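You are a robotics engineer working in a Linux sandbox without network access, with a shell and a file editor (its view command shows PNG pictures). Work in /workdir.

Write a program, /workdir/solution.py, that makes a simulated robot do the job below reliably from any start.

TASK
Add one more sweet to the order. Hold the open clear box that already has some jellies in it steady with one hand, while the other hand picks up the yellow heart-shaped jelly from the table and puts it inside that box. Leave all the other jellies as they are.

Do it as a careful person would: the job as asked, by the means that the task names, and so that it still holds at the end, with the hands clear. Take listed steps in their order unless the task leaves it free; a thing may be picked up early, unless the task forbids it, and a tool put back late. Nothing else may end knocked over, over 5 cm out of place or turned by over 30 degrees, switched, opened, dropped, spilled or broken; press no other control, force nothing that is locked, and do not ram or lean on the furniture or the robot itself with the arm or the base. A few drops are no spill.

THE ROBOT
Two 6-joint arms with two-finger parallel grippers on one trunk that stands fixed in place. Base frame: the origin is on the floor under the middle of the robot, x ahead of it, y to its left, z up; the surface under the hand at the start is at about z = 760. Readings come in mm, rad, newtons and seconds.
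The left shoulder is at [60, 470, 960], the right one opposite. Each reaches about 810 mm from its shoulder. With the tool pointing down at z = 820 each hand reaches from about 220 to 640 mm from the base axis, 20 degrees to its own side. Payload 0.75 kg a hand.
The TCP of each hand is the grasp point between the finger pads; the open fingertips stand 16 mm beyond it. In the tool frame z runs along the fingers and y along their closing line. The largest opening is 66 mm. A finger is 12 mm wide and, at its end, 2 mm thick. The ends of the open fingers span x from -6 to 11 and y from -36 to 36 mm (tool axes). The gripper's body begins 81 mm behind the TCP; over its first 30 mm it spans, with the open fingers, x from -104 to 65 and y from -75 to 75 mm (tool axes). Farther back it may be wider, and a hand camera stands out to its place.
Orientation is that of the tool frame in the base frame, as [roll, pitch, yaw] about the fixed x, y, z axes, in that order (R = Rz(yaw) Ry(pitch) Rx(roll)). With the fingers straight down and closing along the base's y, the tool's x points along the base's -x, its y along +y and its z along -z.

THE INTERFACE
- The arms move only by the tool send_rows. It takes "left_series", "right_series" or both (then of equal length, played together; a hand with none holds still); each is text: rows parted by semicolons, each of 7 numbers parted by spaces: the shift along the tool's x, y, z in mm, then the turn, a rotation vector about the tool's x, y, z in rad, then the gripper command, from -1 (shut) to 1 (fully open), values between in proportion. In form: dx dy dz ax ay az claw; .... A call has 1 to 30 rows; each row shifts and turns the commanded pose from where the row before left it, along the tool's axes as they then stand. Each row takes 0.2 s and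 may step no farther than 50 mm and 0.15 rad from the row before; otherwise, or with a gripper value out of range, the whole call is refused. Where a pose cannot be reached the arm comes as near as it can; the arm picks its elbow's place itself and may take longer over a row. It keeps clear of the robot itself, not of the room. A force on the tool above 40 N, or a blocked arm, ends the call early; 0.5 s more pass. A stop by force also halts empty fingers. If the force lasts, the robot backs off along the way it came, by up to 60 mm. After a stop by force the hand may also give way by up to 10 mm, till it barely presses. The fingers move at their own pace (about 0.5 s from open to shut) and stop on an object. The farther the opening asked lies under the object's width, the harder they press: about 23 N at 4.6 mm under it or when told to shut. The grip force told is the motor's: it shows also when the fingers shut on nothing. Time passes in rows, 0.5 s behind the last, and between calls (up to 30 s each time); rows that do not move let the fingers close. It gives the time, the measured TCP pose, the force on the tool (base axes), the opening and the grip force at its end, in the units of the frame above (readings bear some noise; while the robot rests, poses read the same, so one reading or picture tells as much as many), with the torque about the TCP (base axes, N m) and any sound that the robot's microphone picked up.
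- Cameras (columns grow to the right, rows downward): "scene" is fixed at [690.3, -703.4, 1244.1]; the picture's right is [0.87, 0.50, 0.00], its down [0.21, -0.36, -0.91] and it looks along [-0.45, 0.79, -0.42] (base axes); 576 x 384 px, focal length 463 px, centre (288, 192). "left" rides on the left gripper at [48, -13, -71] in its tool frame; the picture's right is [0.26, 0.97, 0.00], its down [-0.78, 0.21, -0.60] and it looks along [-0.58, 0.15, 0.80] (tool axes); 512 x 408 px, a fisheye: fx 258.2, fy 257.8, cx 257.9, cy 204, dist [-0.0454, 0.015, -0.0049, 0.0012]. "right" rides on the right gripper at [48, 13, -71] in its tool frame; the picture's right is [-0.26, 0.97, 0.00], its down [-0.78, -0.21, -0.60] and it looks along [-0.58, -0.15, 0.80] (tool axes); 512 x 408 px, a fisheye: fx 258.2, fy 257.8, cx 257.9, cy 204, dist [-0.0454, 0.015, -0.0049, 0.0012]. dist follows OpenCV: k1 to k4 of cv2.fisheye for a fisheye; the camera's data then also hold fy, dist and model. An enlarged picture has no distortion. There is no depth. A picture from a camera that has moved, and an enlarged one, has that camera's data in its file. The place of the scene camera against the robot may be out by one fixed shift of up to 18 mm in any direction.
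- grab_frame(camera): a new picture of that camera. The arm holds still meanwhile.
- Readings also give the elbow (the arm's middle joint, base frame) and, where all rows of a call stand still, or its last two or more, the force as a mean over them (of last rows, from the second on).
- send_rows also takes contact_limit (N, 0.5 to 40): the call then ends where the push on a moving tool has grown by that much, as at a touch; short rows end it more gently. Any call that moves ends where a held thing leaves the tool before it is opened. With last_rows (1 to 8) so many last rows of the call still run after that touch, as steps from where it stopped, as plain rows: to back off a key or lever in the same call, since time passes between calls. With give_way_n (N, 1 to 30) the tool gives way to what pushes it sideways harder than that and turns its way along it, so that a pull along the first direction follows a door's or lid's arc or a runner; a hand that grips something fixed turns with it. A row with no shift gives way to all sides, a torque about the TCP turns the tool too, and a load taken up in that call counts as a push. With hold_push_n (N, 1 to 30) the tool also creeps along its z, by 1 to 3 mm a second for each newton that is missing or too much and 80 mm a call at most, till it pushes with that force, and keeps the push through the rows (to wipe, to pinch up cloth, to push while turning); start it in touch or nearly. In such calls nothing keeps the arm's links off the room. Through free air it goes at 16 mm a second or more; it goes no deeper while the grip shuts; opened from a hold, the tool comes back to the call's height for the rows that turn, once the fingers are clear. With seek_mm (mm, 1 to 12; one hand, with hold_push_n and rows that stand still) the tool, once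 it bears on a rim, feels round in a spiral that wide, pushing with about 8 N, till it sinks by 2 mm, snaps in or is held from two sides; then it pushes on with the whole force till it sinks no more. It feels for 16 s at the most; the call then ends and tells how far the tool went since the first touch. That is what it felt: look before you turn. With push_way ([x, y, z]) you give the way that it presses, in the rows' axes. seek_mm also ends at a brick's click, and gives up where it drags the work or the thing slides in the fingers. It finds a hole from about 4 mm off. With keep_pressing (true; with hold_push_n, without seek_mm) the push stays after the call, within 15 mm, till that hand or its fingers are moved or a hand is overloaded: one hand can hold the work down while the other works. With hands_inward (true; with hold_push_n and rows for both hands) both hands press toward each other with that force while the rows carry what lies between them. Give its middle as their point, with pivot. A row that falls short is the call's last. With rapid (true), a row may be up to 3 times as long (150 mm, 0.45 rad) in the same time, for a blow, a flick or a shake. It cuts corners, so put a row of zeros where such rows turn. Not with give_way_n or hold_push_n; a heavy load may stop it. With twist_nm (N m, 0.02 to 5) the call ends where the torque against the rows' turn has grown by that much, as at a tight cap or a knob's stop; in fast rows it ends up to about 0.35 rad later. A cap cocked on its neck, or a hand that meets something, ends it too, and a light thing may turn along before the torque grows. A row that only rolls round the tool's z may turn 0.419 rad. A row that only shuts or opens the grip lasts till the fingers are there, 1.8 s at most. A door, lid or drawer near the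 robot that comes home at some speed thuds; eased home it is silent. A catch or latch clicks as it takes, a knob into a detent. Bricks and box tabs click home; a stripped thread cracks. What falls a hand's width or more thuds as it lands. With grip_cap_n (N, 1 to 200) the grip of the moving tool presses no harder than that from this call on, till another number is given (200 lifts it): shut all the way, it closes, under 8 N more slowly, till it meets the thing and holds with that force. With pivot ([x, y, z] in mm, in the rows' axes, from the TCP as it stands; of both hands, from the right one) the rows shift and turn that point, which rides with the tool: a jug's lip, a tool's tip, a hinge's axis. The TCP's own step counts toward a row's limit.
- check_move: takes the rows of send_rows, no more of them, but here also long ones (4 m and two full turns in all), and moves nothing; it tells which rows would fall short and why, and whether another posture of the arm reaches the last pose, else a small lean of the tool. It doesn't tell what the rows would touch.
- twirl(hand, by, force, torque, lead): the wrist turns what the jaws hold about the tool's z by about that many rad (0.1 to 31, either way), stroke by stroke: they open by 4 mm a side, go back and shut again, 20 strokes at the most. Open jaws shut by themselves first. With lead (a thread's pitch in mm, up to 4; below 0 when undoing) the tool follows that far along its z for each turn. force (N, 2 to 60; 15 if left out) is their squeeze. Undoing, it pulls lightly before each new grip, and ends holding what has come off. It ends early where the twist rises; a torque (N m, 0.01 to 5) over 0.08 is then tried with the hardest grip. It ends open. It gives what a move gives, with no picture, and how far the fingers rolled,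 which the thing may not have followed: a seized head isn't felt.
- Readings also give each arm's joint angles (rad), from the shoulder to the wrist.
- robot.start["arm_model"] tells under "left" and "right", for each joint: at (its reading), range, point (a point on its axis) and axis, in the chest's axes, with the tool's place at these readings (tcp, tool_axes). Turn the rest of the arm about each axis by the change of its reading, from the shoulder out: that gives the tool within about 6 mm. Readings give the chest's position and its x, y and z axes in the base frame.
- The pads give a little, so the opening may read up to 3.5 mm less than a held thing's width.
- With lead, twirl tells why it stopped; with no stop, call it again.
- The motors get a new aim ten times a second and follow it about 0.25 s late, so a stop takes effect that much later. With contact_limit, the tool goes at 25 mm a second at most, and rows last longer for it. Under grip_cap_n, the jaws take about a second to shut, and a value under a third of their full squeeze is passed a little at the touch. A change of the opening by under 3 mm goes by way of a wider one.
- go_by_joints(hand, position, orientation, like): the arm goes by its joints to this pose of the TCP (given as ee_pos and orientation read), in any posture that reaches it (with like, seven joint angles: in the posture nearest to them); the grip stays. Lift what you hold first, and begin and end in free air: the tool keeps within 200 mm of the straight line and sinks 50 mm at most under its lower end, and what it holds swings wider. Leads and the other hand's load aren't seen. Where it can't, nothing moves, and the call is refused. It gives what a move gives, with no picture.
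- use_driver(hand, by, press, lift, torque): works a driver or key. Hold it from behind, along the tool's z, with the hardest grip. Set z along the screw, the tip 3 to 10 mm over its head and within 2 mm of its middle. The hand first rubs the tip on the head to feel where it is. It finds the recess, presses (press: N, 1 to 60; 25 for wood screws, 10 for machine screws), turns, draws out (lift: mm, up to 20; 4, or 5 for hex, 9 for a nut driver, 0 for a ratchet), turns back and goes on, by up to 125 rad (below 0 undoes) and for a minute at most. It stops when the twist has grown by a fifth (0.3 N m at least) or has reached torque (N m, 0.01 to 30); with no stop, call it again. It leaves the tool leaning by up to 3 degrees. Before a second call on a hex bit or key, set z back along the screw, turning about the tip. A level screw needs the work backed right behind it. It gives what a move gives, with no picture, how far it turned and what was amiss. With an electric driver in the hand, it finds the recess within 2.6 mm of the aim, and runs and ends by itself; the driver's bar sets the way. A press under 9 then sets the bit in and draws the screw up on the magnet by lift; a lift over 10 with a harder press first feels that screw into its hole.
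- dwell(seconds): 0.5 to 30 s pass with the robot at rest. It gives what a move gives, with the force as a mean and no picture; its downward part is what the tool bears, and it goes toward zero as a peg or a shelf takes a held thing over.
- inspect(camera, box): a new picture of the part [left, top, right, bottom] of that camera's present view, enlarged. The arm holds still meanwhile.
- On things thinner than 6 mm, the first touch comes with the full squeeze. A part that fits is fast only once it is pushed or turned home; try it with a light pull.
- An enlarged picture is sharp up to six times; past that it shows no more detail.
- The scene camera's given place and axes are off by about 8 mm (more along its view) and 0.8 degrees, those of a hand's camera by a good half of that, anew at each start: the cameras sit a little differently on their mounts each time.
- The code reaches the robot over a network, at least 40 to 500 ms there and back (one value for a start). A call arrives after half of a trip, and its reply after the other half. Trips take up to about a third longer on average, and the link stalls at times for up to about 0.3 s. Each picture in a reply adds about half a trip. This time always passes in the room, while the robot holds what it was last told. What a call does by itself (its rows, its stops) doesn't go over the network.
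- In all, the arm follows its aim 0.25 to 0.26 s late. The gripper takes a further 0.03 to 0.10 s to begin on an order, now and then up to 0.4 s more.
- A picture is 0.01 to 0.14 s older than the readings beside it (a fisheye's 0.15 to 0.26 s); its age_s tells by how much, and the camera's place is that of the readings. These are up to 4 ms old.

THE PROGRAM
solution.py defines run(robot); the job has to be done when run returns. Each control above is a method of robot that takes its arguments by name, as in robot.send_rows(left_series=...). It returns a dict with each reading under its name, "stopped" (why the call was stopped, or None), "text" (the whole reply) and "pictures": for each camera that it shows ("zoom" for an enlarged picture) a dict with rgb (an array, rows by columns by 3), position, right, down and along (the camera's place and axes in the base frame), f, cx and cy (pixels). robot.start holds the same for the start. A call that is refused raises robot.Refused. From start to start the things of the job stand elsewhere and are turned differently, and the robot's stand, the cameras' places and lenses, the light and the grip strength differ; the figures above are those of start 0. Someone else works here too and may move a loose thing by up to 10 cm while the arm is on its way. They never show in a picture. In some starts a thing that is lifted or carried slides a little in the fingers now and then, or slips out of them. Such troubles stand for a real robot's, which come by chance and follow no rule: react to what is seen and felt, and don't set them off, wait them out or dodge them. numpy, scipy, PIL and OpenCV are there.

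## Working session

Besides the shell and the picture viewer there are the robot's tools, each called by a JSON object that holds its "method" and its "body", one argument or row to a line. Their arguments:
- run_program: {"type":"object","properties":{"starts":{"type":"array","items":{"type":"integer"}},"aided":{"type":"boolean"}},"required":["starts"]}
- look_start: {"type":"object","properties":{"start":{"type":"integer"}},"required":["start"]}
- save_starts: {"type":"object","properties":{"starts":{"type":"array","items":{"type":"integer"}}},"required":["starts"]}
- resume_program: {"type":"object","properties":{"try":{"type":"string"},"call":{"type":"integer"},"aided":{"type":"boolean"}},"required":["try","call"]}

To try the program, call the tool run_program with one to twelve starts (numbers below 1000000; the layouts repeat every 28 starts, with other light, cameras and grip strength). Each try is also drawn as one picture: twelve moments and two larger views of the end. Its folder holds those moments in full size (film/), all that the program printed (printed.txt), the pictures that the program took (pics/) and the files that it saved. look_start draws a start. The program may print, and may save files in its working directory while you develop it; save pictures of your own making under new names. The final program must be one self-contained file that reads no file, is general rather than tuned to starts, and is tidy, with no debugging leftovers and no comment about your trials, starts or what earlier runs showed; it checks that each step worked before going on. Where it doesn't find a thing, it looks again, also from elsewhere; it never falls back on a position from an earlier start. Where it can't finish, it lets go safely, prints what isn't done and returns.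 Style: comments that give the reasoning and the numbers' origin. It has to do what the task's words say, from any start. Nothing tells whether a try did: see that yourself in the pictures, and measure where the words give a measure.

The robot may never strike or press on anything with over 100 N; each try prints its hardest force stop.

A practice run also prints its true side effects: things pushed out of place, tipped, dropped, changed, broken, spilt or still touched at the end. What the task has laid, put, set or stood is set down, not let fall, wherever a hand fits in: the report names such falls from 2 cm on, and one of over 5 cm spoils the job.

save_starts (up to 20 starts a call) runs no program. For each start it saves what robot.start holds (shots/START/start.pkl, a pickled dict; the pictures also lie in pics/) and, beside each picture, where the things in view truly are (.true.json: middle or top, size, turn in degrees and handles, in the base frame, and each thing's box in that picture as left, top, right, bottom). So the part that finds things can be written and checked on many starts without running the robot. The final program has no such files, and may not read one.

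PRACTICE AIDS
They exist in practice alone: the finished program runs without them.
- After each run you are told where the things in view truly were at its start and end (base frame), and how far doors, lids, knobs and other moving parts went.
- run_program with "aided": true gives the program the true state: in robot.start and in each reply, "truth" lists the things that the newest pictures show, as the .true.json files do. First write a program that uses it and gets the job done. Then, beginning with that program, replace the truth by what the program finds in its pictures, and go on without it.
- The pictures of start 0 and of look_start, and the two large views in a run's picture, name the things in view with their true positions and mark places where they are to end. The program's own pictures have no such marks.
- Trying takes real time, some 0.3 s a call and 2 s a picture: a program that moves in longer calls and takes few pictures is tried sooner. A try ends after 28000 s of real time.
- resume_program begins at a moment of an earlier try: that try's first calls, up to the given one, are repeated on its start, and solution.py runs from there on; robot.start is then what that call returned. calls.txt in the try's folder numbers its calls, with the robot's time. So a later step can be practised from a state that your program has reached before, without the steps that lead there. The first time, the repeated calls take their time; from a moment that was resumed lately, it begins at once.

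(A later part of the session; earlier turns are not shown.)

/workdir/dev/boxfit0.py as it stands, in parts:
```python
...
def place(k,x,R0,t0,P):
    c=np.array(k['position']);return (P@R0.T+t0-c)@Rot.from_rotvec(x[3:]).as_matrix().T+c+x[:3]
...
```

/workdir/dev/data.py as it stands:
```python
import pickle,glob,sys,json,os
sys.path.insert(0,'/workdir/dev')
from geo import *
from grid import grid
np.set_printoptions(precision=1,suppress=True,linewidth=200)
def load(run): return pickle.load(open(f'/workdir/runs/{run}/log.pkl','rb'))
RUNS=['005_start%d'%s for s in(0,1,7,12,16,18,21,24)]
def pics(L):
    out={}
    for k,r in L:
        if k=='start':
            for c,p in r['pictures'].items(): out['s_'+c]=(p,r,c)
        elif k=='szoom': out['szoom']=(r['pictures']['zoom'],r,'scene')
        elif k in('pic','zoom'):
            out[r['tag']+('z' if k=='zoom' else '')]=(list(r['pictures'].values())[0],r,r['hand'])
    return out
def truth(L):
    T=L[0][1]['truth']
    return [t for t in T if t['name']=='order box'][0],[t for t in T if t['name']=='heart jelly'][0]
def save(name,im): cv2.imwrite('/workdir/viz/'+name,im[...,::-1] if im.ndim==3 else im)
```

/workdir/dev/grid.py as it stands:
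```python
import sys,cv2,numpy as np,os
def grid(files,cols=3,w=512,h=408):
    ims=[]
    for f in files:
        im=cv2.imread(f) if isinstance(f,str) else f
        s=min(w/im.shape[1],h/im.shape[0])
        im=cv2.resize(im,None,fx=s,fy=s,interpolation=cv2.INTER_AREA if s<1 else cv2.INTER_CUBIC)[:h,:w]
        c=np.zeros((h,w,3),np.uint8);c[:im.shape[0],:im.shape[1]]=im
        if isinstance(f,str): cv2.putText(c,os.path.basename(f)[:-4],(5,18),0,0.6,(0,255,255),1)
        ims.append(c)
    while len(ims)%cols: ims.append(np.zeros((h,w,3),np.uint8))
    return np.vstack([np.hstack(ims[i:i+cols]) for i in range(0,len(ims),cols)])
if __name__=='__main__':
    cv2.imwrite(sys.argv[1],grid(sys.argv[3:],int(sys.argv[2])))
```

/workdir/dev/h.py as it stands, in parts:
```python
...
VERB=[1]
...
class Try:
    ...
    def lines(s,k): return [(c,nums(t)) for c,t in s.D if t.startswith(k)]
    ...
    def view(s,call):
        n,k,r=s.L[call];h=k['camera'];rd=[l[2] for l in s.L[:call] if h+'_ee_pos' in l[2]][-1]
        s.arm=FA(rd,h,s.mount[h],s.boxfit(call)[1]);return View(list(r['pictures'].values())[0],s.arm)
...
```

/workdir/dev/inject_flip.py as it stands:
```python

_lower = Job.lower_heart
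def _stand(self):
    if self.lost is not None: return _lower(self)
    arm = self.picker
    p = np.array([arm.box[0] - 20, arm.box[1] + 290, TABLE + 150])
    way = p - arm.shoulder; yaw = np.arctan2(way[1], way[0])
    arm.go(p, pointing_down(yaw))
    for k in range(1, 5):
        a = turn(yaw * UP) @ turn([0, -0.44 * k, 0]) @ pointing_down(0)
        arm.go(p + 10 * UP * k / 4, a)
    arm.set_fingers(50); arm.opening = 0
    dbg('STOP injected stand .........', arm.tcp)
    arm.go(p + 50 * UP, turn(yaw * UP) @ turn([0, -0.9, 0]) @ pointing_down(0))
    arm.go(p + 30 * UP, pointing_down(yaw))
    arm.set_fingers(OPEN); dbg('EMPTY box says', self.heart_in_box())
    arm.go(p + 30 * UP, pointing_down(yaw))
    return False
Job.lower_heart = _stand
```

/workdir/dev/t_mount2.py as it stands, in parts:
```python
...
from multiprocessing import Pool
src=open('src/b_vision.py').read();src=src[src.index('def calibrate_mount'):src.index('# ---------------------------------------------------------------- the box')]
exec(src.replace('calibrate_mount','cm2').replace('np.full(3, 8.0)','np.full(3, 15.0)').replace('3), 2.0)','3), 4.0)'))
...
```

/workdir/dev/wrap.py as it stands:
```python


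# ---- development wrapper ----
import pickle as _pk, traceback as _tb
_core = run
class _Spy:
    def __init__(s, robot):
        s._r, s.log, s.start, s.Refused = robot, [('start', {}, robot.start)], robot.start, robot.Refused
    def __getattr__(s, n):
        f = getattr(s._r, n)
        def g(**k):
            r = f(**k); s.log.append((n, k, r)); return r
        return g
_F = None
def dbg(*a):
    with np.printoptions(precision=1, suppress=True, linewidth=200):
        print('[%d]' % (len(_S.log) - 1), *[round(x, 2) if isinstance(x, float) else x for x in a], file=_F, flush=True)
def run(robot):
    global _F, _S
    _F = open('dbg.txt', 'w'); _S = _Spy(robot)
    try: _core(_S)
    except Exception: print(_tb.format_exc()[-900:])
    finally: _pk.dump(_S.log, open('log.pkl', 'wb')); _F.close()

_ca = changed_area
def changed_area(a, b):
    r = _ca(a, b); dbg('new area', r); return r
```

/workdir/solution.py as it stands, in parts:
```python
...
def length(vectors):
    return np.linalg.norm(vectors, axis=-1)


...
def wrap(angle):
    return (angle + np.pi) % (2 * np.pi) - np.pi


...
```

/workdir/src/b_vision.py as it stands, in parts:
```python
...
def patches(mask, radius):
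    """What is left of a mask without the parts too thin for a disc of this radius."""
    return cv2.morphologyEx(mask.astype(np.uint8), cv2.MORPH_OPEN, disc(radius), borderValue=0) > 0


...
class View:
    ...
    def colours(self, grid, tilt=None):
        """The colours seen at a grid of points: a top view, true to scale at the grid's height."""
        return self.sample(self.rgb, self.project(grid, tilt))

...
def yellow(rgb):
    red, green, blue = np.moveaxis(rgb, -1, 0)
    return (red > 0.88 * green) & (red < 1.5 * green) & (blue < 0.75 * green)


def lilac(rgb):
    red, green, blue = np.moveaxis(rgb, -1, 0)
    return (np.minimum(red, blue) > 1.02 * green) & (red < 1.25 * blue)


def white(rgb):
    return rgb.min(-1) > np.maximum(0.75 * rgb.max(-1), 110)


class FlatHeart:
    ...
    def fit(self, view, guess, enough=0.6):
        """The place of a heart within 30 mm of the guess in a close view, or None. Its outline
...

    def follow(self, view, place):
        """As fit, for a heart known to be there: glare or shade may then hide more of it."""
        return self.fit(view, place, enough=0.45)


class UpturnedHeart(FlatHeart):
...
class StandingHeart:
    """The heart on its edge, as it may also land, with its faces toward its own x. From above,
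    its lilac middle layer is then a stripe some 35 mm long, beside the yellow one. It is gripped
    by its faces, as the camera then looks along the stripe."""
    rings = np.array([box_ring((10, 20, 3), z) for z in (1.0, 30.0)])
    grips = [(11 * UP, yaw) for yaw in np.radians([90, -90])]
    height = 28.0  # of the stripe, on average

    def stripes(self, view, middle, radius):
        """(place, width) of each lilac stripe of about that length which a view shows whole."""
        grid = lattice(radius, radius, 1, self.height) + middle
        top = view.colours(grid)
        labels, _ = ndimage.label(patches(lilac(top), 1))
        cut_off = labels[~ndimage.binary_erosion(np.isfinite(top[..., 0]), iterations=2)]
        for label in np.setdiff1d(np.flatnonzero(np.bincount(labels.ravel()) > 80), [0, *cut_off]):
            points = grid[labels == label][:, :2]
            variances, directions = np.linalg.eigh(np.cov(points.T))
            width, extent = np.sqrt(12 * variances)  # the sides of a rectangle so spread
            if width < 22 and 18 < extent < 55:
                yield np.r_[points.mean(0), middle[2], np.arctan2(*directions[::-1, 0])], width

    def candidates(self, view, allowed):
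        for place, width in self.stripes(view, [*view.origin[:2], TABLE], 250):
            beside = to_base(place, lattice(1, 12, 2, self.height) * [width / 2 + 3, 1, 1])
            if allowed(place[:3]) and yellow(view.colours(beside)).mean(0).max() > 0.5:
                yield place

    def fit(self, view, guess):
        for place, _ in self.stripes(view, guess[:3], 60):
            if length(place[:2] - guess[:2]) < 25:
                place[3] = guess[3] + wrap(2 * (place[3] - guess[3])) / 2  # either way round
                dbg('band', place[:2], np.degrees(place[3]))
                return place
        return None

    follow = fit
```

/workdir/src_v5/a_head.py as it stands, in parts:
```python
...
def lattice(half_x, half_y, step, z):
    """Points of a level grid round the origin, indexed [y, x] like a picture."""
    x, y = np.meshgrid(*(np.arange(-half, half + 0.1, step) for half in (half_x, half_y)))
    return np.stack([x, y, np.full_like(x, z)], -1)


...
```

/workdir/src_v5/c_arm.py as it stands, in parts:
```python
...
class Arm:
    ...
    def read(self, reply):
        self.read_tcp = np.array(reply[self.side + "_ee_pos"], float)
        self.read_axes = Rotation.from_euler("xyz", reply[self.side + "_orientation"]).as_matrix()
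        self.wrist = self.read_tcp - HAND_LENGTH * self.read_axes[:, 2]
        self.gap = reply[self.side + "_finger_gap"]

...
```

```bash
cd /workdir && for d in runs/044*; do echo -n "${d:14} "; grep "EMPTY\|new area\|fingers left [12]" $d/dbg.txt | cut -d']' -f2 | sed 's/fingers left/g/' | tr -d '\n'; echo; done; sed -n '/EMPTY/,$p' runs/044_start6003/dbg.txt | grep -v "\] grip [0-9]" | cut -c1-100 | head -42
```

```text
3000  g 28.8 g 28.8 new area 4.0 EMPTY box says False g 28.6 g 28.6 new area 1300.0
3003  g 27.6 g 27.6 new area 0.0 EMPTY box says False g 28.0 g 28.0 new area 188.0
6001  g 28.6 g 28.4 new area 204.0 EMPTY box says False g 28.6 g 28.4 new area 1240.0
6002  g 28.5 g 28.5 new area 12.0 EMPTY box says False g 27.8 g 27.5 new area 1292.0
6003  g 28.6 g 28.4 new area 20.0 EMPTY box says False
6007  g 27.5 g 27.5 new area 4.0 EMPTY box says False g 28.6 g 28.6 new area 1268.0
6010  g 28.2 g 23.8 new area 20.0 EMPTY box says False g 28.4 g 28.3 new area 1180.0
6012  g 28.4 g 28.4 new area 16.0 EMPTY box says False g 17.0 g 17.0 new area 456.0
[63] EMPTY box says False
[65]  go left [412.2 151.3 940. ] [ 2.  -0.3 -1.3] reach 508.6 65.9
[66] fingers left 0.0
[68]  go left [ 412.8  152.6 1020. ] [ 0.7 -1.5  2. ] reach 542.2 66.1
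[70] heart [417.7  -6.4 760.7] 192.09 1.0 0.29 [27.8 28.9 13.3 20.  25.6]
[71] heart [359.9 -10.3 758.3] 271.21 1.0 0.51 [31.1 51.1 28.9 27.8 37.8]
[72] heart [360.1 -10.  758.4] 271.69 1.0 0.47 [16.7 46.7 32.2 31.1 22.2]
[73] heart [415.5  -5.1 760.3] 198.79 1.0 0.32 [18.9 24.4 32.2 31.1 18.9]
[74] heart [370.4 180.3 761.6] 180.77 1.0 0.43 [32.2 34.4 34.4 43.3 33.3]
[75] heart [ 275.1 -112.5  761.3] 44.71 1.0 0.28 [18.9 27.8 14.4 16.7 13.3]
[76] heart [277.7 121.  760.1] 311.35 1.0 0.4 [17.8 15.6 41.  40.  34.4]
[77] heart [278.1  45.4 760.2] 308.91 0.74 0.46 [24.4 33.3 46.3 27.9 32.4]
[78] band [374.5 178.8] -135.27
[79]  go left [414.5 148.8 990. ] [-0.2  0.8  0.6] reach 529.5 66.1
[81]  go left [374.5 178.8 990. ] [-0.8 -0.5 -1.5] reach 487.0 66.1
[83]  go left [374.5 178.8 923. ] [2.  1.  3.8] reach 459.0 66.1
[84] band [366.3 181.4] -109.07
[85]  go left [366.3 181.4 843. ] [-0.3 -0.1 -1.4] reach 429.0 66.1
[86] band [364.1 179.6] -93.37
[87]  go left [364.1 179.6 808. ] [ 1.3  0.6 -0.2] reach 423.1 66.1
[88] band [363.6 178.2] -83.37
[89]  go left [363.6 178.2 783. ] [-1.   0.4  0.5] reach 421.7 66.1
[91] fingers left 66.1
[92]  go left [362.  178.8 920. ] [-0.8 -0.1 -4. ] reach 448.9 66.1
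[94]  go left [ 412.8  152.6 1020. ] [-2.1  0.4  1.7] reach 540.2 66.1
[96] heart [417.7  -6.2 760.1] 194.25 1.0 0.3 [21.1 30.  13.3 23.3 25.6]
[97] heart [359.8 -10.4 757.6] 271.48 1.0 0.5 [34.4 50.  33.3 30.  36.7]
[98] heart [360.   -9.8 758.3] 271.9 1.0 0.47 [21.1 46.7 36.7 32.2 22.2]
[99] heart [418.3  -6.1 760.7] 191.64 1.0 0.4 [28.9 32.2 40.  23.3 24.4]
[100] heart [370.5 180.1 761.6] 180.62 1.0 0.43 [38.9 32.2 34.4 43.3 31.1]
[101] heart [ 275.7 -112.7  761.6] 45.18 1.0 0.26 [18.9 25.6 14.4 23.3 16.7]
[102] heart [468.   17.4 760. ] 21.45 1.0 0.27 [ 7.8 26.7 22.2 20.  12.2]
[103] heart [278.9  47.5 761. ] 314.58 0.87 0.5 [24.4 38.9 50.  35.6 35.1]
[104] band [374.6 178.9] -134.75
[105]  go left [414.6 148.9 990. ] [ 1.4 -0.8  0.4] reach 531.8 66.1
[107]  go left [374.6 178.9 990. ] [ 0.6 -0.6 -1.4] reach 487.9 66.1
[109]  go left [374.6 178.9 923. ] [0.3 0.8 3.1] reach 457.7 66.1
[110] band [365.7 181.1] -106.83
[111]  go left [365.7 181.1 843. ] [ 1.2 -0.1  1.4] reach 430.4 66.1
[112] band [364.3 179.2] -91.62
[113]  go left [364.3 179.2 808. ] [-0.1 -0.6 -2.2] reach 423.6 66.1
[114] band [363.6 178.2] -83.49
```

```bash
cd /workdir && cat > dev/t_st2.py <<'E'
exec(open('/workdir/dev/h.py').read())
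ims=[]
T=Try('044_6003')
for c in (78,84,86,88,90):
    v=T.view(c);g=lattice(45,45,.4,28.)+[366,179,760]
    top=v.colours(g);m=lilac(top);im=np.nan_to_num(top).astype(np.uint8)
    im2=im.copy();im2[m]=[255,0,255]
    ims.append(np.vstack([im,im2])[...,::-1])
cv2.imwrite('/tmp/m.png', np.hstack(ims))
E
python dev/t_st2.py
```

```text
(no output)
```

View /tmp/m.png

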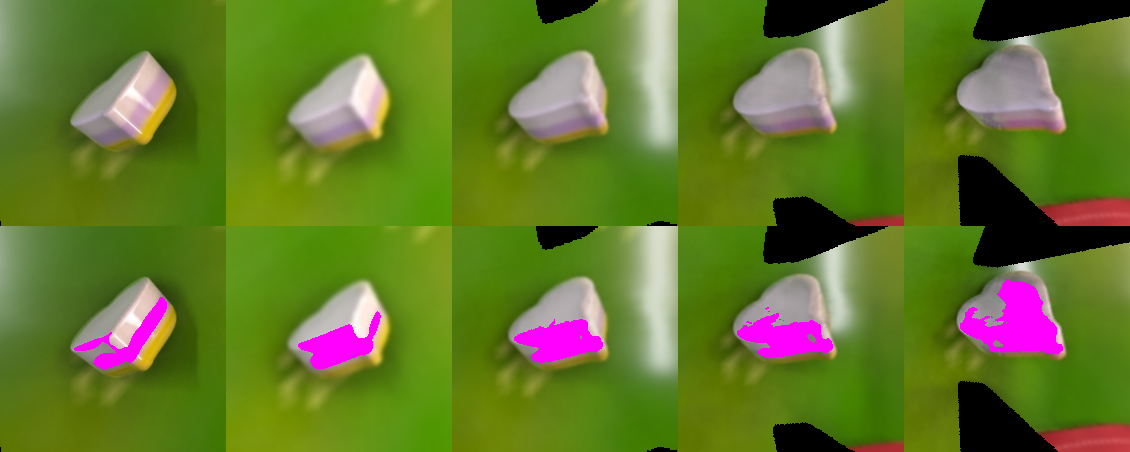

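```bash
cd /workdir && for f in $(grep -l "\] band" runs/0[2-4]*/dbg.txt); do echo ${f:5:14} $(grep "\] band" $f | head -5 | awk '{print $NF}'); done; python - <<'E'
p='src/b_vision.py';s=open(p).read()
def rep(a,b):
    global s
    assert s.count(a)==1,a
    s=s.replace(a,b)
rep("            if width < 22 and 18 < extent < 55:","            if 18 < extent < 55:")
rep("""            if allowed(place[:3]) and yellow(view.colours(beside)).mean(0).max() > 0.5:
""","""            layered = width < 22 and yellow(view.colours(beside)).mean(0).max() > 0.5
            if layered and allowed(place[:3]):
""")
rep("""                place[3] = guess[3] + wrap(2 * (place[3] - guess[3])) / 2  # either way round
""","")
rep('''    follow = fit
''','''    def follow(self, view, place):
        """From nearby the shaded white face may join the stripe, so only its middle counts."""
        seen = self.fit(view, place)
        return None if seen is None else np.r_[seen[:3], place[3]]
''')
open(p,'w').write(s)
E
python - <<'E'
exec(open('/workdir/dev/h.py').read())
VERB[0]=0
T=Try('044_6003');S=StandingHeart();p=S.fit(T.view(78),np.array([374.,179,760,0]));print(p)
for c in (84,86,88,90):
    p=S.follow(T.view(c),p);print(p)
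E
sed -i "s/    arm.set_fingers(OPEN); dbg('EMPTY box says', self.heart_in_box())//; s/-0.44 \* k/-0.41 * k/" dev/inject_flip.py
cat src/[a-e]_*.py dev/inject_flip.py dev/wrap.py > solution.py; python -c "import solution"
```

```text
020_start0/dbg 1.18 1.24 1.21 1.17 1.25
020_start4/dbg 1.08 1.15 1.14 1.07 1.12
021_start0/dbg 1.0 1.0 0.92 0.69 1.0
021_start4/dbg 1.0 0.92 0.77 0.54 0.85
022_start0/dbg 13.37 11.12 8.78 9.14 9.93
022_start16/db 10.65 6.89 7.99 13.43 13.91
022_start4/dbg 12.41 10.77 12.15 13.22 13.45
043_start6009/ -176.13 -175.28 -185.6 -184.84 -181.05
044_start6003/ -135.27 -109.07 -93.37 -83.37 -134.75
044_start6012/ -170.82 -163.64 -165.78 -165.65 -162.99
[374.4 179.3 760.   -2.4]
[366.5 181.5 760.   -2.4]
[364.2 179.7 760.   -2.4]
[363.7 178.3 760.   -2.4]
[366.  172.4 760.   -2.4]
```

```bash
cd /workdir && cat > dev/t_st3.py <<'E'
exec(open('/workdir/dev/h.py').read())
VERB[0]=0
def pale(rgb):
    red, green, blue = np.moveaxis(rgb, -1, 0)
    return (red > 0.97 * green) & (blue > 0.75 * red)
rows=[]
for n in '022_0 022_16 022_4 043_6009 044_6003 044_6012'.split():
    T=Try(n);B=T.lines('band')[:5];cs=[c for c,_ in B]
    if n=='044_6003':cs[4]=90
    mid=np.r_[B[2][1][:2],760];o=[];ims=[]
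    for c in cs:
        v=T.view(c);g=lattice(40,40,1,22.)+mid;top=v.colours(g);m=patches(pale(top),2)
        o.append((g[m].mean(0)-mid)[:2].round().astype(int).tolist()+[int(m.sum())])
        im=cv2.resize(np.nan_to_num(top).astype(np.uint8),None,fx=2,fy=2);cv2.drawContours(im,cv2.findContours(cv2.resize(m.astype(np.uint8),None,fx=2,fy=2),0,1)[0],-1,(255,0,0));ims.append(im[...,::-1])
    print(n,o,'| old',[(b[:2]-mid[:2]).round().astype(int).tolist() for _,b in B]);rows.append(np.vstack(ims))
cv2.imwrite('/tmp/m.png', np.hstack(rows))
E
python dev/t_st3.py
```

```text
022_0 [[5, -7, 915], [1, -5, 779], [-1, -7, 733], [-1, -7, 694], [-4, -8, 778]] | old [[1, -1], [-2, -1], [0, 0], [0, 0], [-1, -2]]
022_16 [[3, 3, 668], [4, -1, 560], [0, 0, 653], [-5, 4, 908], [3, -1, 799]] | old [[-2, 3], [0, 0], [0, 0], [2, -1], [4, -1]]
022_4 [[4, -1, 912], [4, -3, 776], [-1, -4, 834], [0, -4, 743], [-1, -6, 842]] | old [[0, 4], [1, 1], [0, 0], [0, -1], [-2, -2]]
043_6009 [[0, 12, 564], [0, 9, 557], [-2, 3, 549], [-3, 0, 532], [-4, 0, 625]] | old [[2, 12], [4, 9], [0, 0], [-1, -3], [-2, -3]]
044_6003 [[4, -4, 779], [4, -5, 823], [3, -7, 958], [4, -8, 1073], [4, -8, 1209]] | old [[10, -1], [2, 2], [0, 0], [0, -1], [10, -1]]
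044_6012 [[-4, 4, 527], [-4, 3, 542], [-6, 2, 552], [-7, 1, 605], [-8, 0, 684]] | old [[3, 2], [1, 3], [0, 0], [-1, -1], [-1, -2]]
```

View /tmp/m.png

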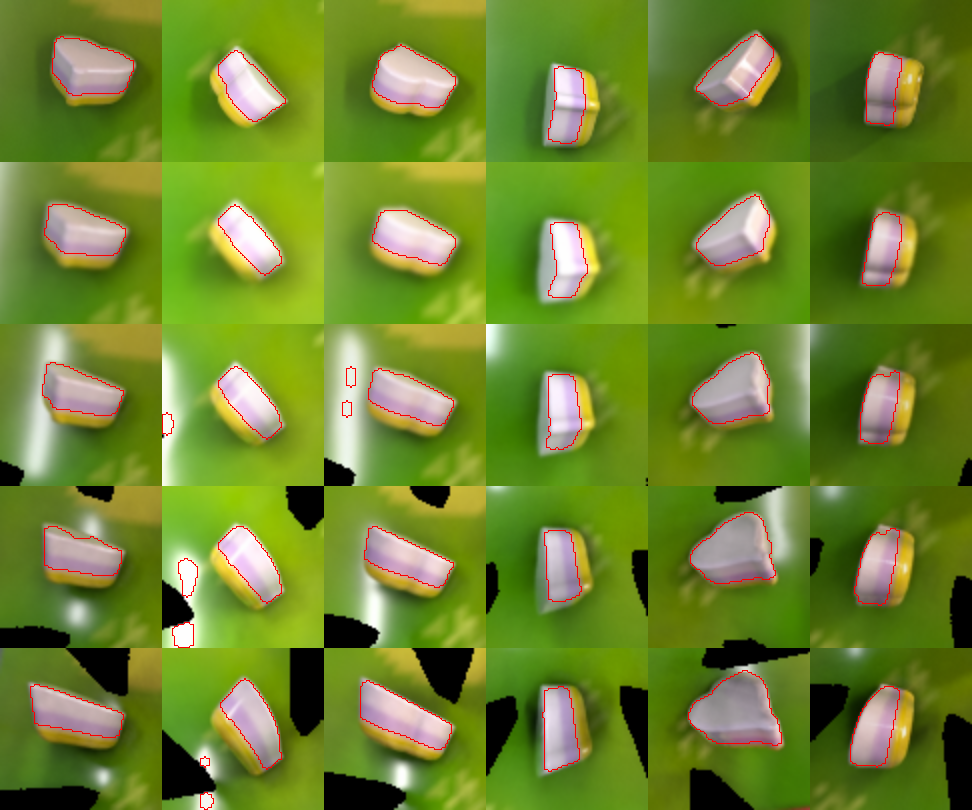

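```bash
cd /workdir && python - <<'E'
p='src/b_vision.py';s=open(p).read()
def rep(a,b):
    global s
    assert s.count(a)==1,a
    s=s.replace(a,b)
rep('''def white(rgb):''','''def pale(rgb):
    """Lilac, or the heart's pinkish white; glare on the cloth is greener than either."""
    red, green, blue = np.moveaxis(rgb, -1, 0)
    return (red > 0.97 * green) & (blue > 0.75 * red)


def white(rgb):''')
rep("height = 28.0  # of the stripe, on average","height = 25.0  # of what is seen of it, on average")
rep('''    def stripes(self, view, middle, radius):
        """(place, width) of each lilac stripe of about that length which a view shows whole."""''','''    def stripes(self, view, middle, radius, colour):
        """(place, width) of each stripe of about that length which a view shows whole."""''')
rep("patches(lilac(top), 1)","patches(colour(top), 1)")
rep("TABLE], 250):","TABLE], 250, lilac):")
rep('''    def fit(self, view, guess):
        for place, _ in self.stripes(view, guess[:3], 60):''','''    def fit(self, view, guess, colour=lilac):
        for place, _ in self.stripes(view, guess[:3], 60, colour):''')
rep('''        """From nearby the shaded white face may join the stripe, so only its middle counts."""
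        seen = self.fit(view, place)''','''        """In the hand's shade the white layer looks lilac too: go by the middle of both."""
        seen = self.fit(view, place, pale)''')
open(p,'w').write(s)
E
python - <<'E'
exec(open('/workdir/dev/h.py').read())
VERB[0]=0
S=StandingHeart()
for n in '022_0 022_16 022_4 043_6009 044_6003 044_6012'.split():
    T=Try(n);B=T.lines('band')[:5];cs=[c for c,_ in B]
    if n=='044_6003':cs[4]=90
    p=S.fit(T.view(cs[0]),np.r_[B[0][1][:2],760,0]);o=[p[:2]]
    for c in cs[1:]:
        q=S.follow(T.view(c),p);o.append(None if q is None else q[:2]);p=p if q is None else q
    print(n,*o)
E
cat src/[a-e]_*.py dev/inject_flip.py dev/wrap.py > solution.py; python -c "import solution"
```

```text
022_0 [397.6  92.6] [399.   88.7] [397.4  87.9] [398.4  87.9] [395.8  87.3]
022_16 [416.6 127.6] [421.7 123.7] [422.2 124. ] [423.  123.8] [424.1 123.1]
022_4 [381.4  90.4] [386.   83.7] [384.5  83.5] [383.1  83. ] [381.9  81.6]
043_6009 [403.3 178.7] [402.3 174.6] [400.4 169.1] [399.5 164.6] [398.7 164.7]
044_6003 [373.9 179.4] [367.2 175.4] [366.  173.2] [366.3 171.9] None
044_6012 [394.2 239.5] [391.5 237.5] [390.3 235. ] [389.5 233.4] [388.6 232.8]
```

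{"method": "run_program", "body": {
  "starts": [6003,6012,6009,6008,6005,3010,3011],
  "aided": true
}}

```text
start 6003: the program ran to its end; ended at 295 s after 97 calls; force stops 0; side effects: none; picture: runs/045_start6003/film.png
truly, at the start (base frame, mm): order box middle [430.0, -147.0, 808.0], turned 55.0 degrees; heart jelly middle [341.0, 157.0, 769.0]; flower jelly middle [367.0, -166.0, 793.0]; flower jelly middle [527.0, 29.0, 794.0]; ring jelly middle [527.0, 28.0, 774.0]; swirl jelly middle [367.0, -166.0, 774.0]; daisy jelly middle [435.0, -96.0, 792.0]; order box lid middle [619.0, 24.0, 870.0], turned 118.0 degrees; shell jelly middle [451.0, -166.0, 794.0]; dahlia jelly middle [576.0, 49.0, 795.0]; star jelly middle [413.0, -196.0, 773.0]; box lid middle [621.0, 19.0, 858.0], turned 116.0 degrees; shell jelly middle [545.0, -25.0, 794.0]; flower jelly middle [406.0, -136.0, 772.0]; heart jelly middle [435.0, -96.0, 772.0]; star jelly middle [577.0, 53.0, 773.0]
truly, at the end (base frame, mm): order box middle [431.0, -145.0, 808.0], turned 54.0 degrees; heart jelly middle [390.0, -92.0, 772.0]; flower jelly middle [368.0, -163.0, 793.0]; shell jelly middle [452.0, -164.0, 794.0]; star jelly middle [414.0, -194.0, 773.0]; swirl jelly middle [368.0, -164.0, 774.0]; ring jelly middle [457.0, -228.0, 774.0]; flower jelly middle [408.0, -133.0, 772.0]; rose jelly middle [454.0, -165.0, 773.0]; daisy jelly middle [436.0, -94.0, 792.0]; dessert fork middle [425.0, -355.0, 764.0], turned 76.0 degrees; barcode sticker middle [541.0, -193.0, 806.0], turned 61.0 degrees; daisy jelly middle [498.0, -197.0, 772.0]; heart jelly middle [436.0, -94.0, 772.0]; dahlia jelly middle [485.0, -122.0, 773.0]; flower jelly middle [529.0, -154.0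, 772.0]

start 6012: the program ran to its end; ended at 284 s after 102 calls; force stops 0; side effects: none; picture: runs/045_start6012/film.png
truly, at the start (base frame, mm): order box middle [430.0, -47.0, 808.0], turned 55.0 degrees; heart jelly middle [353.0, 167.0, 769.0]; flower jelly middle [367.0, -66.0, 793.0]; swirl jelly middle [367.0, -66.0, 774.0]; star jelly middle [413.0, -96.0, 773.0]; shell jelly middle [451.0, -66.0, 794.0]; daisy jelly middle [435.0, 4.0, 792.0]; ring jelly middle [457.0, -130.0, 774.0]; flower jelly middle [406.0, -36.0, 772.0]; dessert fork middle [425.0, -255.0, 764.0], turned 76.0 degrees; rose jelly middle [453.0, -67.0, 773.0]; flower jelly middle [527.0, 129.0, 794.0]; heart jelly middle [435.0, 4.0, 772.0]; daisy jelly middle [497.0, -98.0, 772.0]; barcode sticker middle [540.0, -95.0, 806.0], turned 62.0 degrees; shell jelly middle [545.0, 75.0, 794.0]
truly, at the end (base frame, mm): order box middle [430.0, -46.0, 808.0], turned 55.0 degrees; heart jelly middle [386.0, 24.0, 776.0]; dessert fork middle [425.0, -255.0, 764.0], turned 76.0 degrees; flower jelly middle [367.0, -65.0, 793.0]; ring jelly middle [457.0, -129.0, 774.0]; star jelly middle [413.0, -95.0, 773.0]; shell jelly middle [451.0, -65.0, 794.0]; swirl jelly middle [367.0, -65.0, 774.0]; crumpled tissue middle [508.0, -322.0, 772.0]; flower jelly middle [527.0, 129.0, 794.0]; rose jelly middle [453.0, -66.0, 773.0]; barcode sticker middle [540.0, -93.0, 806.0], turned 62.0 degrees; daisy jelly middle [498.0, -96.0, 772.0]; flower jelly middle [406.0, -35.0, 772.0]; ring jelly middle [527.0, 128.0, 774.0]; order box lid middle [619.0, 124.0, 870.0], turned 118.0 degrees

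start 6009: the program ran to its end; ended at 274 s after 99 calls; force stops 0; side effects: none; picture: runs/045_start6009/film.png
truly, at the start (base frame, mm): order box middle [430.0, -97.0, 808.0], turned 55.0 degrees; heart jelly middle [414.0, 118.0, 769.0]; flower jelly middle [367.0, -116.0, 793.0]; swirl jelly middle [367.0, -116.0, 774.0]; flower jelly middle [527.0, 79.0, 794.0]; daisy jelly middle [435.0, -46.0, 792.0]; shell jelly middle [451.0, -116.0, 794.0]; star jelly middle [413.0, -146.0, 773.0]; flower jelly middle [406.0, -86.0, 772.0]; ring jelly middle [527.0, 78.0, 774.0]; heart jelly middle [435.0, -46.0, 772.0]; order box lid middle [619.0, 74.0, 870.0], turned 118.0 degrees; ring jelly middle [457.0, -180.0, 774.0]; shell jelly middle [545.0, 25.0, 794.0]; rose jelly middle [453.0, -117.0, 773.0]; box lid middle [621.0, 69.0, 858.0], turned 116.0 degrees
truly, at the end (base frame, mm): order box middle [431.0, -97.0, 808.0], turned 54.0 degrees; heart jelly middle [391.0, -35.0, 772.0]; flower jelly middle [368.0, -115.0, 793.0]; star jelly middle [414.0, -146.0, 773.0]; swirl jelly middle [368.0, -116.0, 774.0]; shell jelly middle [452.0, -116.0, 794.0]; dessert fork middle [425.0, -305.0, 764.0], turned 76.0 degrees; ring jelly middle [458.0, -180.0, 774.0]; flower jelly middle [408.0, -86.0, 772.0]; rose jelly middle [454.0, -117.0, 773.0]; barcode sticker middle [541.0, -145.0, 806.0], turned 62.0 degrees; daisy jelly middle [498.0, -148.0, 772.0]; daisy jelly middle [436.0, -45.0, 792.0]; heart jelly middle [436.0, -46.0, 772.0]; dahlia jelly middle [485.0, -74.0, 773.0]; flower jelly middle [527.0, 79.0, 794.0]

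start 6008: the program ran to its end; ended at 305 s after 99 calls; force stops 0; side effects: none; picture: runs/045_start6008/film.png
truly, at the start (base frame, mm): order box middle [430.0, -147.0, 808.0], turned 55.0 degrees; heart jelly middle [310.0, 199.0, 769.0]; flower jelly middle [367.0, -166.0, 793.0]; swirl jelly middle [367.0, -166.0, 774.0]; shell jelly middle [451.0, -166.0, 794.0]; daisy jelly middle [435.0, -96.0, 792.0]; flower jelly middle [406.0, -136.0, 772.0]; star jelly middle [413.0, -196.0, 773.0]; flower jelly middle [527.0, 29.0, 794.0]; heart jelly middle [435.0, -96.0, 772.0]; rose jelly middle [453.0, -167.0, 773.0]; ring jelly middle [527.0, 28.0, 774.0]; order box lid middle [619.0, 24.0, 870.0], turned 118.0 degrees; ring jelly middle [457.0, -230.0, 774.0]; dahlia jelly middle [576.0, 49.0, 795.0]; box lid middle [621.0, 19.0, 858.0], turned 116.0 degrees
truly, at the end (base frame, mm): order box middle [432.0, -146.0, 808.0], turned 54.0 degrees; heart jelly middle [393.0, -91.0, 772.0]; flower jelly middle [369.0, -164.0, 793.0]; swirl jelly middle [369.0, -164.0, 774.0]; star jelly middle [415.0, -195.0, 773.0]; shell jelly middle [453.0, -165.0, 794.0]; ring jelly middle [458.0, -229.0, 774.0]; flower jelly middle [409.0, -134.0, 772.0]; rose jelly middle [455.0, -166.0, 773.0]; daisy jelly middle [437.0, -94.0, 792.0]; dessert fork middle [425.0, -355.0, 764.0], turned 76.0 degrees; barcode sticker middle [542.0, -194.0, 806.0], turned 61.0 degrees; daisy jelly middle [499.0, -197.0, 772.0]; heart jelly middle [437.0, -95.0, 772.0]; dahlia jelly middle [485.0, -123.0, 773.0]; flower jelly middle [530.0, -154.0, 772.0]

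start 6005: the program ran to its end; ended at 267 s after 99 calls; force stops 0; side effects: none; picture: runs/045_start6005/film.png
truly, at the start (base frame, mm): order box middle [430.0, -97.0, 808.0], turned 55.0 degrees; heart jelly middle [422.0, 189.0, 769.0]; flower jelly middle [367.0, -116.0, 793.0]; swirl jelly middle [367.0, -116.0, 774.0]; flower jelly middle [406.0, -86.0, 772.0]; flower jelly middle [527.0, 79.0, 794.0]; daisy jelly middle [435.0, -46.0, 792.0]; shell jelly middle [451.0, -116.0, 794.0]; star jelly middle [413.0, -146.0, 773.0]; ring jelly middle [527.0, 78.0, 774.0]; heart jelly middle [435.0, -46.0, 772.0]; rose jelly middle [453.0, -117.0, 773.0]; order box lid middle [619.0, 74.0, 870.0], turned 118.0 degrees; ring jelly middle [457.0, -180.0, 774.0]; shell jelly middle [545.0, 25.0, 794.0]; dahlia jelly middle [576.0, 99.0, 795.0]
truly, at the end (base frame, mm): order box middle [431.0, -95.0, 808.0], turned 55.0 degrees; heart jelly middle [391.0, -27.0, 772.0]; flower jelly middle [368.0, -114.0, 793.0]; star jelly middle [414.0, -144.0, 773.0]; swirl jelly middle [368.0, -114.0, 774.0]; dessert fork middle [425.0, -305.0, 764.0], turned 76.0 degrees; shell jelly middle [452.0, -114.0, 794.0]; ring jelly middle [458.0, -178.0, 774.0]; flower jelly middle [408.0, -84.0, 772.0]; rose jelly middle [454.0, -115.0, 773.0]; daisy jelly middle [498.0, -146.0, 772.0]; barcode sticker middle [541.0, -143.0, 806.0], turned 62.0 degrees; daisy jelly middle [436.0, -43.0, 792.0]; heart jelly middle [436.0, -44.0, 772.0]; crumpled tissue middle [508.0, -372.0, 772.0]; dahlia jelly middle [484.0, -72.0, 773.0]

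start 3010: the program ran to its end; ended at 263 s after 102 calls; force stops 0; side effects: none; picture: runs/045_start3010/film.png
truly, at the start (base frame, mm): order box middle [430.0, -47.0, 808.0], turned 55.0 degrees; heart jelly middle [327.0, 170.0, 769.0]; flower jelly middle [367.0, -66.0, 793.0]; daisy jelly middle [435.0, 4.0, 792.0]; flower jelly middle [527.0, 129.0, 794.0]; heart jelly middle [435.0, 4.0, 772.0]; swirl jelly middle [367.0, -66.0, 774.0]; shell jelly middle [451.0, -66.0, 794.0]; ring jelly middle [527.0, 128.0, 774.0]; flower jelly middle [406.0, -36.0, 772.0]; star jelly middle [413.0, -96.0, 773.0]; shell jelly middle [545.0, 75.0, 794.0]; order box lid middle [619.0, 124.0, 870.0], turned 118.0 degrees; box lid middle [621.0, 119.0, 858.0], turned 116.0 degrees; dahlia jelly middle [576.0, 149.0, 795.0]; ring jelly middle [545.0, 75.0, 774.0]
truly, at the end (base frame, mm): order box middle [432.0, -47.0, 808.0], turned 55.0 degrees; heart jelly middle [389.0, 26.0, 776.0]; dessert fork middle [425.0, -255.0, 764.0], turned 76.0 degrees; flower jelly middle [369.0, -66.0, 793.0]; ring jelly middle [459.0, -130.0, 774.0]; star jelly middle [415.0, -96.0, 773.0]; shell jelly middle [453.0, -66.0, 794.0]; swirl jelly middle [369.0, -66.0, 774.0]; crumpled tissue middle [508.0, -322.0, 772.0]; flower jelly middle [527.0, 129.0, 794.0]; rose jelly middle [455.0, -67.0, 773.0]; barcode sticker middle [542.0, -95.0, 806.0], turned 62.0 degrees; daisy jelly middle [499.0, -98.0, 772.0]; flower jelly middle [408.0, -36.0, 772.0]; order box lid middle [619.0, 124.0, 870.0], turned 118.0 degrees; ring jelly middle [527.0, 128.0, 774.0]

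start 3011: the program ran to its end; ended at 271 s after 99 calls; force stops 0; side effects: none; picture: runs/045_start3011/film.png
truly, at the start (base frame, mm): order box middle [430.0, -147.0, 808.0], turned 55.0 degrees; heart jelly middle [378.0, 133.0, 769.0]; flower jelly middle [367.0, -166.0, 793.0]; flower jelly middle [527.0, 29.0, 794.0]; shell jelly middle [451.0, -166.0, 794.0]; swirl jelly middle [367.0, -166.0, 774.0]; star jelly middle [413.0, -196.0, 773.0]; daisy jelly middle [435.0, -96.0, 792.0]; ring jelly middle [527.0, 28.0, 774.0]; order box lid middle [619.0, 24.0, 870.0], turned 118.0 degrees; ring jelly middle [457.0, -230.0, 774.0]; flower jelly middle [406.0, -136.0, 772.0]; box lid middle [621.0, 19.0, 858.0], turned 116.0 degrees; dahlia jelly middle [576.0, 49.0, 795.0]; shell jelly middle [545.0, -25.0, 794.0]; rose jelly middle [453.0, -167.0, 773.0]
truly, at the end (base frame, mm): order box middle [432.0, -145.0, 808.0], turned 55.0 degrees; heart jelly middle [385.0, -106.0, 772.0]; flower jelly middle [369.0, -163.0, 793.0]; swirl jelly middle [369.0, -164.0, 774.0]; star jelly middle [415.0, -193.0, 773.0]; shell jelly middle [453.0, -163.0, 794.0]; ring jelly middle [459.0, -227.0, 774.0]; flower jelly middle [409.0, -134.0, 772.0]; rose jelly middle [455.0, -165.0, 773.0]; daisy jelly middle [437.0, -93.0, 792.0]; dessert fork middle [425.0, -355.0, 764.0], turned 76.0 degrees; barcode sticker middle [542.0, -192.0, 806.0], turned 62.0 degrees; daisy jelly middle [499.0, -195.0, 772.0]; heart jelly middle [437.0, -94.0, 772.0]; dahlia jelly middle [485.0, -121.0, 773.0]; flower jelly middle [530.0, -152.0, 772.0]
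```

```bash
cd /workdir && python - <<'E'
p='src/b_vision.py';s=open(p).read()
def rep(a,b):
    global s
    assert s.count(a)==1,a
    s=s.replace(a,b)
rep('"""(place, width) of each stripe of about that length which a view shows whole."""','"""(place, width, whether it is seen whole) of each stripe of about that length."""')
rep("for label in np.setdiff1d(np.flatnonzero(np.bincount(labels.ravel()) > 80), [0, *cut_off]):","for label in np.flatnonzero(np.bincount(labels[labels > 0]) > 80):")
rep('''                yield np.r_[points.mean(0), middle[2], np.arctan2(*directions[::-1, 0])], width
''','''                place = np.r_[points.mean(0), middle[2], np.arctan2(*directions[::-1, 0])]
                yield place, width, label not in cut_off
''')
rep("for place, width in self.stripes(","for place, width, whole in self.stripes(")
rep("if layered and allowed","if whole and layered and allowed")
rep("for place, _ in self.stripes(","for place, *_ in self.stripes(")
open(p,'w').write(s)
E
python - <<'E'
exec(open('/workdir/dev/h.py').read())
VERB[0]=0
S=StandingHeart()
for n in '022_16 043_6009 044_6003'.split():
    T=Try(n);B=T.lines('band')[:5];cs=[c for c,_ in B]
    if n=='044_6003':cs[4]=90
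    p=S.fit(T.view(cs[0]),np.r_[B[0][1][:2],760,0]);o=[p[:2]]
    for c in cs[1:]:
        q=S.follow(T.view(c),p);o.append(None if q is None else q[:2]);p=p if q is None else q
    print(n,*o)
print(S.fit(T.view(84),np.array([450.,120,760,0])))
E
cat src/[a-e]_*.py dev/inject_stand.py dev/wrap.py > solution.py; python -c "import solution"
```

```text
022_16 [416.6 127.6] [421.7 123.7] [422.2 124. ] [423.  123.8] [424.1 123.1]
043_6009 [403.3 178.7] [402.3 174.6] [400.4 169.1] [399.5 164.6] [398.7 164.7]
044_6003 [373.9 179.4] [367.2 175.4] [366.  173.2] [366.3 171.9] [366.4 170.7]
None
```

{"method": "run_program", "body": {
  "starts": [0,4,16,22],
  "aided": true
}}

```text
start 0: the program ran to its end; ended at 247 s after 94 calls; force stops 0; side effects: none; picture: runs/046_start0/film.png
truly, at the start (base frame, mm): order box middle [430.0, -147.0, 808.0], turned 55.0 degrees; heart jelly middle [428.0, 112.0, 769.0]; flower jelly middle [367.0, -166.0, 793.0]; swirl jelly middle [367.0, -166.0, 774.0]; shell jelly middle [451.0, -166.0, 794.0]; daisy jelly middle [435.0, -96.0, 792.0]; flower jelly middle [406.0, -136.0, 772.0]; star jelly middle [413.0, -196.0, 773.0]; heart jelly middle [435.0, -96.0, 772.0]; rose jelly middle [453.0, -167.0, 773.0]; flower jelly middle [527.0, 29.0, 794.0]; ring jelly middle [457.0, -230.0, 774.0]; dahlia jelly middle [483.0, -124.0, 773.0]; barcode sticker middle [540.0, -195.0, 806.0], turned 62.0 degrees; ring jelly middle [527.0, 28.0, 774.0]; daisy jelly middle [497.0, -198.0, 772.0]
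truly, at the end (base frame, mm): order box middle [429.0, -150.0, 808.0], turned 55.0 degrees; heart jelly middle [379.0, -111.0, 772.0]; flower jelly middle [365.0, -169.0, 793.0]; swirl jelly middle [366.0, -169.0, 774.0]; shell jelly middle [450.0, -170.0, 794.0]; star jelly middle [411.0, -200.0, 773.0]; flower jelly middle [405.0, -140.0, 772.0]; ring jelly middle [454.0, -235.0, 774.0]; daisy jelly middle [434.0, -99.0, 792.0]; rose jelly middle [452.0, -171.0, 773.0]; barcode sticker middle [539.0, -198.0, 806.0], turned 62.0 degrees; daisy jelly middle [495.0, -203.0, 772.0]; heart jelly middle [434.0, -99.0, 772.0]; dessert fork middle [425.0, -355.0, 764.0], turned 76.0 degrees; dahlia jelly middle [482.0, -128.0, 773.0]; flower jelly middle [526.0, -159.0, 772.0]

start 4: the program ran to its end; ended at 234 s after 92 calls; force stops 0; side effects: none; picture: runs/046_start4/film.png
truly, at the start (base frame, mm): order box middle [430.0, -147.0, 808.0], turned 55.0 degrees; heart jelly middle [358.0, 172.0, 769.0]; flower jelly middle [367.0, -166.0, 793.0]; swirl jelly middle [367.0, -166.0, 774.0]; daisy jelly middle [435.0, -96.0, 792.0]; flower jelly middle [406.0, -136.0, 772.0]; shell jelly middle [451.0, -166.0, 794.0]; heart jelly middle [435.0, -96.0, 772.0]; star jelly middle [413.0, -196.0, 773.0]; rose jelly middle [453.0, -167.0, 773.0]; dahlia jelly middle [483.0, -124.0, 773.0]; ring jelly middle [457.0, -230.0, 774.0]; flower jelly middle [527.0, 29.0, 794.0]; daisy jelly middle [497.0, -198.0, 772.0]; barcode sticker middle [540.0, -195.0, 806.0], turned 62.0 degrees; shell jelly middle [545.0, -24.0, 794.0]
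truly, at the end (base frame, mm): order box middle [430.0, -147.0, 808.0], turned 55.0 degrees; heart jelly middle [395.0, -96.0, 772.0]; flower jelly middle [367.0, -165.0, 793.0]; swirl jelly middle [367.0, -166.0, 774.0]; star jelly middle [413.0, -196.0, 773.0]; shell jelly middle [451.0, -165.0, 794.0]; flower jelly middle [407.0, -136.0, 772.0]; ring jelly middle [457.0, -230.0, 774.0]; rose jelly middle [453.0, -167.0, 773.0]; daisy jelly middle [435.0, -95.0, 792.0]; dessert fork middle [425.0, -355.0, 764.0], turned 76.0 degrees; daisy jelly middle [497.0, -198.0, 772.0]; barcode sticker middle [540.0, -194.0, 806.0], turned 62.0 degrees; heart jelly middle [435.0, -95.0, 772.0]; dahlia jelly middle [484.0, -124.0, 773.0]; flower jelly middle [528.0, -155.0, 772.0]

start 16: the program ran to its end; ended at 259 s after 100 calls; force stops 0; side effects: none; picture: runs/046_start16/film.png
truly, at the start (base frame, mm): order box middle [430.0, -147.0, 808.0], turned 55.0 degrees; heart jelly middle [310.0, 199.0, 769.0]; flower jelly middle [367.0, -166.0, 793.0]; swirl jelly middle [367.0, -166.0, 774.0]; daisy jelly middle [435.0, -96.0, 792.0]; shell jelly middle [451.0, -166.0, 794.0]; flower jelly middle [406.0, -136.0, 772.0]; star jelly middle [413.0, -196.0, 773.0]; heart jelly middle [435.0, -96.0, 772.0]; rose jelly middle [453.0, -167.0, 773.0]; ring jelly middle [457.0, -230.0, 774.0]; dahlia jelly middle [483.0, -124.0, 773.0]; daisy jelly middle [497.0, -198.0, 772.0]; barcode sticker middle [540.0, -195.0, 806.0], turned 62.0 degrees; flower jelly middle [527.0, 29.0, 794.0]; flower jelly middle [528.0, -155.0, 772.0]
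truly, at the end (base frame, mm): order box middle [432.0, -148.0, 808.0], turned 54.0 degrees; heart jelly middle [389.0, -100.0, 776.0]; flower jelly middle [368.0, -166.0, 793.0]; swirl jelly middle [369.0, -166.0, 774.0]; star jelly middle [414.0, -197.0, 773.0]; shell jelly middle [453.0, -167.0, 794.0]; ring jelly middle [457.0, -231.0, 774.0]; flower jelly middle [408.0, -136.0, 772.0]; rose jelly middle [455.0, -168.0, 773.0]; daisy jelly middle [437.0, -97.0, 792.0]; dessert fork middle [425.0, -355.0, 764.0], turned 76.0 degrees; barcode sticker middle [541.0, -197.0, 806.0], turned 61.0 degrees; daisy jelly middle [498.0, -200.0, 772.0]; heart jelly middle [437.0, -97.0, 772.0]; dahlia jelly middle [485.0, -125.0, 773.0]; flower jelly middle [530.0, -157.0, 772.0]

start 22: the program ran to its end; ended at 404 s after 181 calls; force stops 0; side effects: none; picture: runs/046_start22/film.png
truly, at the start (base frame, mm): order box middle [430.0, -147.0, 808.0], turned 55.0 degrees; heart jelly middle [379.0, 134.0, 769.0]; flower jelly middle [367.0, -166.0, 793.0]; shell jelly middle [451.0, -166.0, 794.0]; star jelly middle [413.0, -196.0, 773.0]; swirl jelly middle [367.0, -166.0, 774.0]; flower jelly middle [527.0, 29.0, 794.0]; ring jelly middle [457.0, -230.0, 774.0]; barcode sticker middle [540.0, -195.0, 806.0], turned 62.0 degrees; flower jelly middle [406.0, -136.0, 772.0]; rose jelly middle [453.0, -167.0, 773.0]; daisy jelly middle [435.0, -96.0, 792.0]; ring jelly middle [527.0, 28.0, 774.0]; dessert fork middle [425.0, -355.0, 764.0], turned 76.0 degrees; daisy jelly middle [497.0, -198.0, 772.0]; order box lid middle [619.0, 24.0, 870.0], turned 118.0 degrees
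truly, at the end (base frame, mm): order box middle [426.0, -142.0, 808.0], turned 56.0 degrees; heart jelly middle [360.0, -123.0, 780.0]; flower jelly middle [364.0, -162.0, 793.0]; swirl jelly middle [364.0, -162.0, 774.0]; star jelly middle [410.0, -191.0, 773.0]; shell jelly middle [447.0, -160.0, 794.0]; ring jelly middle [454.0, -224.0, 774.0]; flower jelly middle [403.0, -131.0, 772.0]; rose jelly middle [449.0, -161.0, 773.0]; daisy jelly middle [430.0, -90.0, 792.0]; dessert fork middle [425.0, -355.0, 764.0], turned 76.0 degrees; barcode sticker middle [537.0, -188.0, 806.0], turned 63.0 degrees; daisy jelly middle [494.0, -191.0, 772.0]; heart jelly middle [431.0, -91.0, 772.0]; dahlia jelly middle [479.0, -117.0, 773.0]; flower jelly middle [524.0, -147.0, 772.0]
```

```bash
cd /workdir && for d in runs/046*; do echo -n "${d:14} bands $(grep -c '\] band' $d/dbg.txt)"; grep "new area\|fingers left [12]" $d/dbg.txt | cut -d']' -f2 | sed 's/fingers left/g/' | tr -d '\n'; echo; done; sed -n '/injected/,$p' runs/046_start22/dbg.txt | grep "band\|fingers\|plan\|STOP\|release\|grip off" | cut -c1-125 | awk 'NR<16 || !/plan/' | head -40
```

```text
0 bands 0 g 27.2 g 26.4 g 27.1 g 26.5 new area 1284.0
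16 bands 0 g 28.6 g 28.6 g 29.0 g 28.1 new area 20.0
22 bands 20 g 28.4 g 28.4 g 17.3 g 17.3 new area 568.0
4 bands 0 g 27.7 g 27.4 g 1.0 g 27.4 g 27.4 new area 1280.0
[46] STOP injected stand ......... [393.1 115.9 876.1]
[52] fingers left 0.0
[64] band [348.9  82.4] -71.3
[71] band [352.8  76.1] -73.01
[73] band [343.1  75.1] 142.22
[75] band [351.6  73.8] -59.92
[77] band [355.7  77.3] -75.86
[77] grip off [ 6.3  0.2 -1.1]
[78] fingers left 65.9
[90] band [349.1  82.6] -71.36
[97] band [352.7  76.6] -71.87
[99] band [342.5  75.2] 138.1
[101] band [351.6  74.3] -62.84
[103] band [355.9  77.2] -76.82
[103] grip off [ 6.   0.4 -1.9]
[104] fingers left 65.9
[116] band [349.   82.6] -74.01
[123] band [352.5  76.3] -72.17
[125] band [343.4  74.9] 143.06
[127] band [352.2  73.3] -54.4
[129] band [356.   76.4] -78.35
[129] grip off [ 5.6  0.8 -1. ]
[130] fingers left 65.9
[142] band [348.9  82.6] -72.45
[149] band [352.6  76.2] -72.37
[151] band [342.4  75.6] 138.67
[153] band [351.1  74.2] -61.36
[155] band [355.6  77.1] -78.35
[155] grip off [ 4.9  0.8 -1.8]
[156] fingers left 17.3
[158] fingers left 17.3
[169] release at [-21.4  69.6  25.1]
[170] fingers left 46.4
[179] fingers right 45.9
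```

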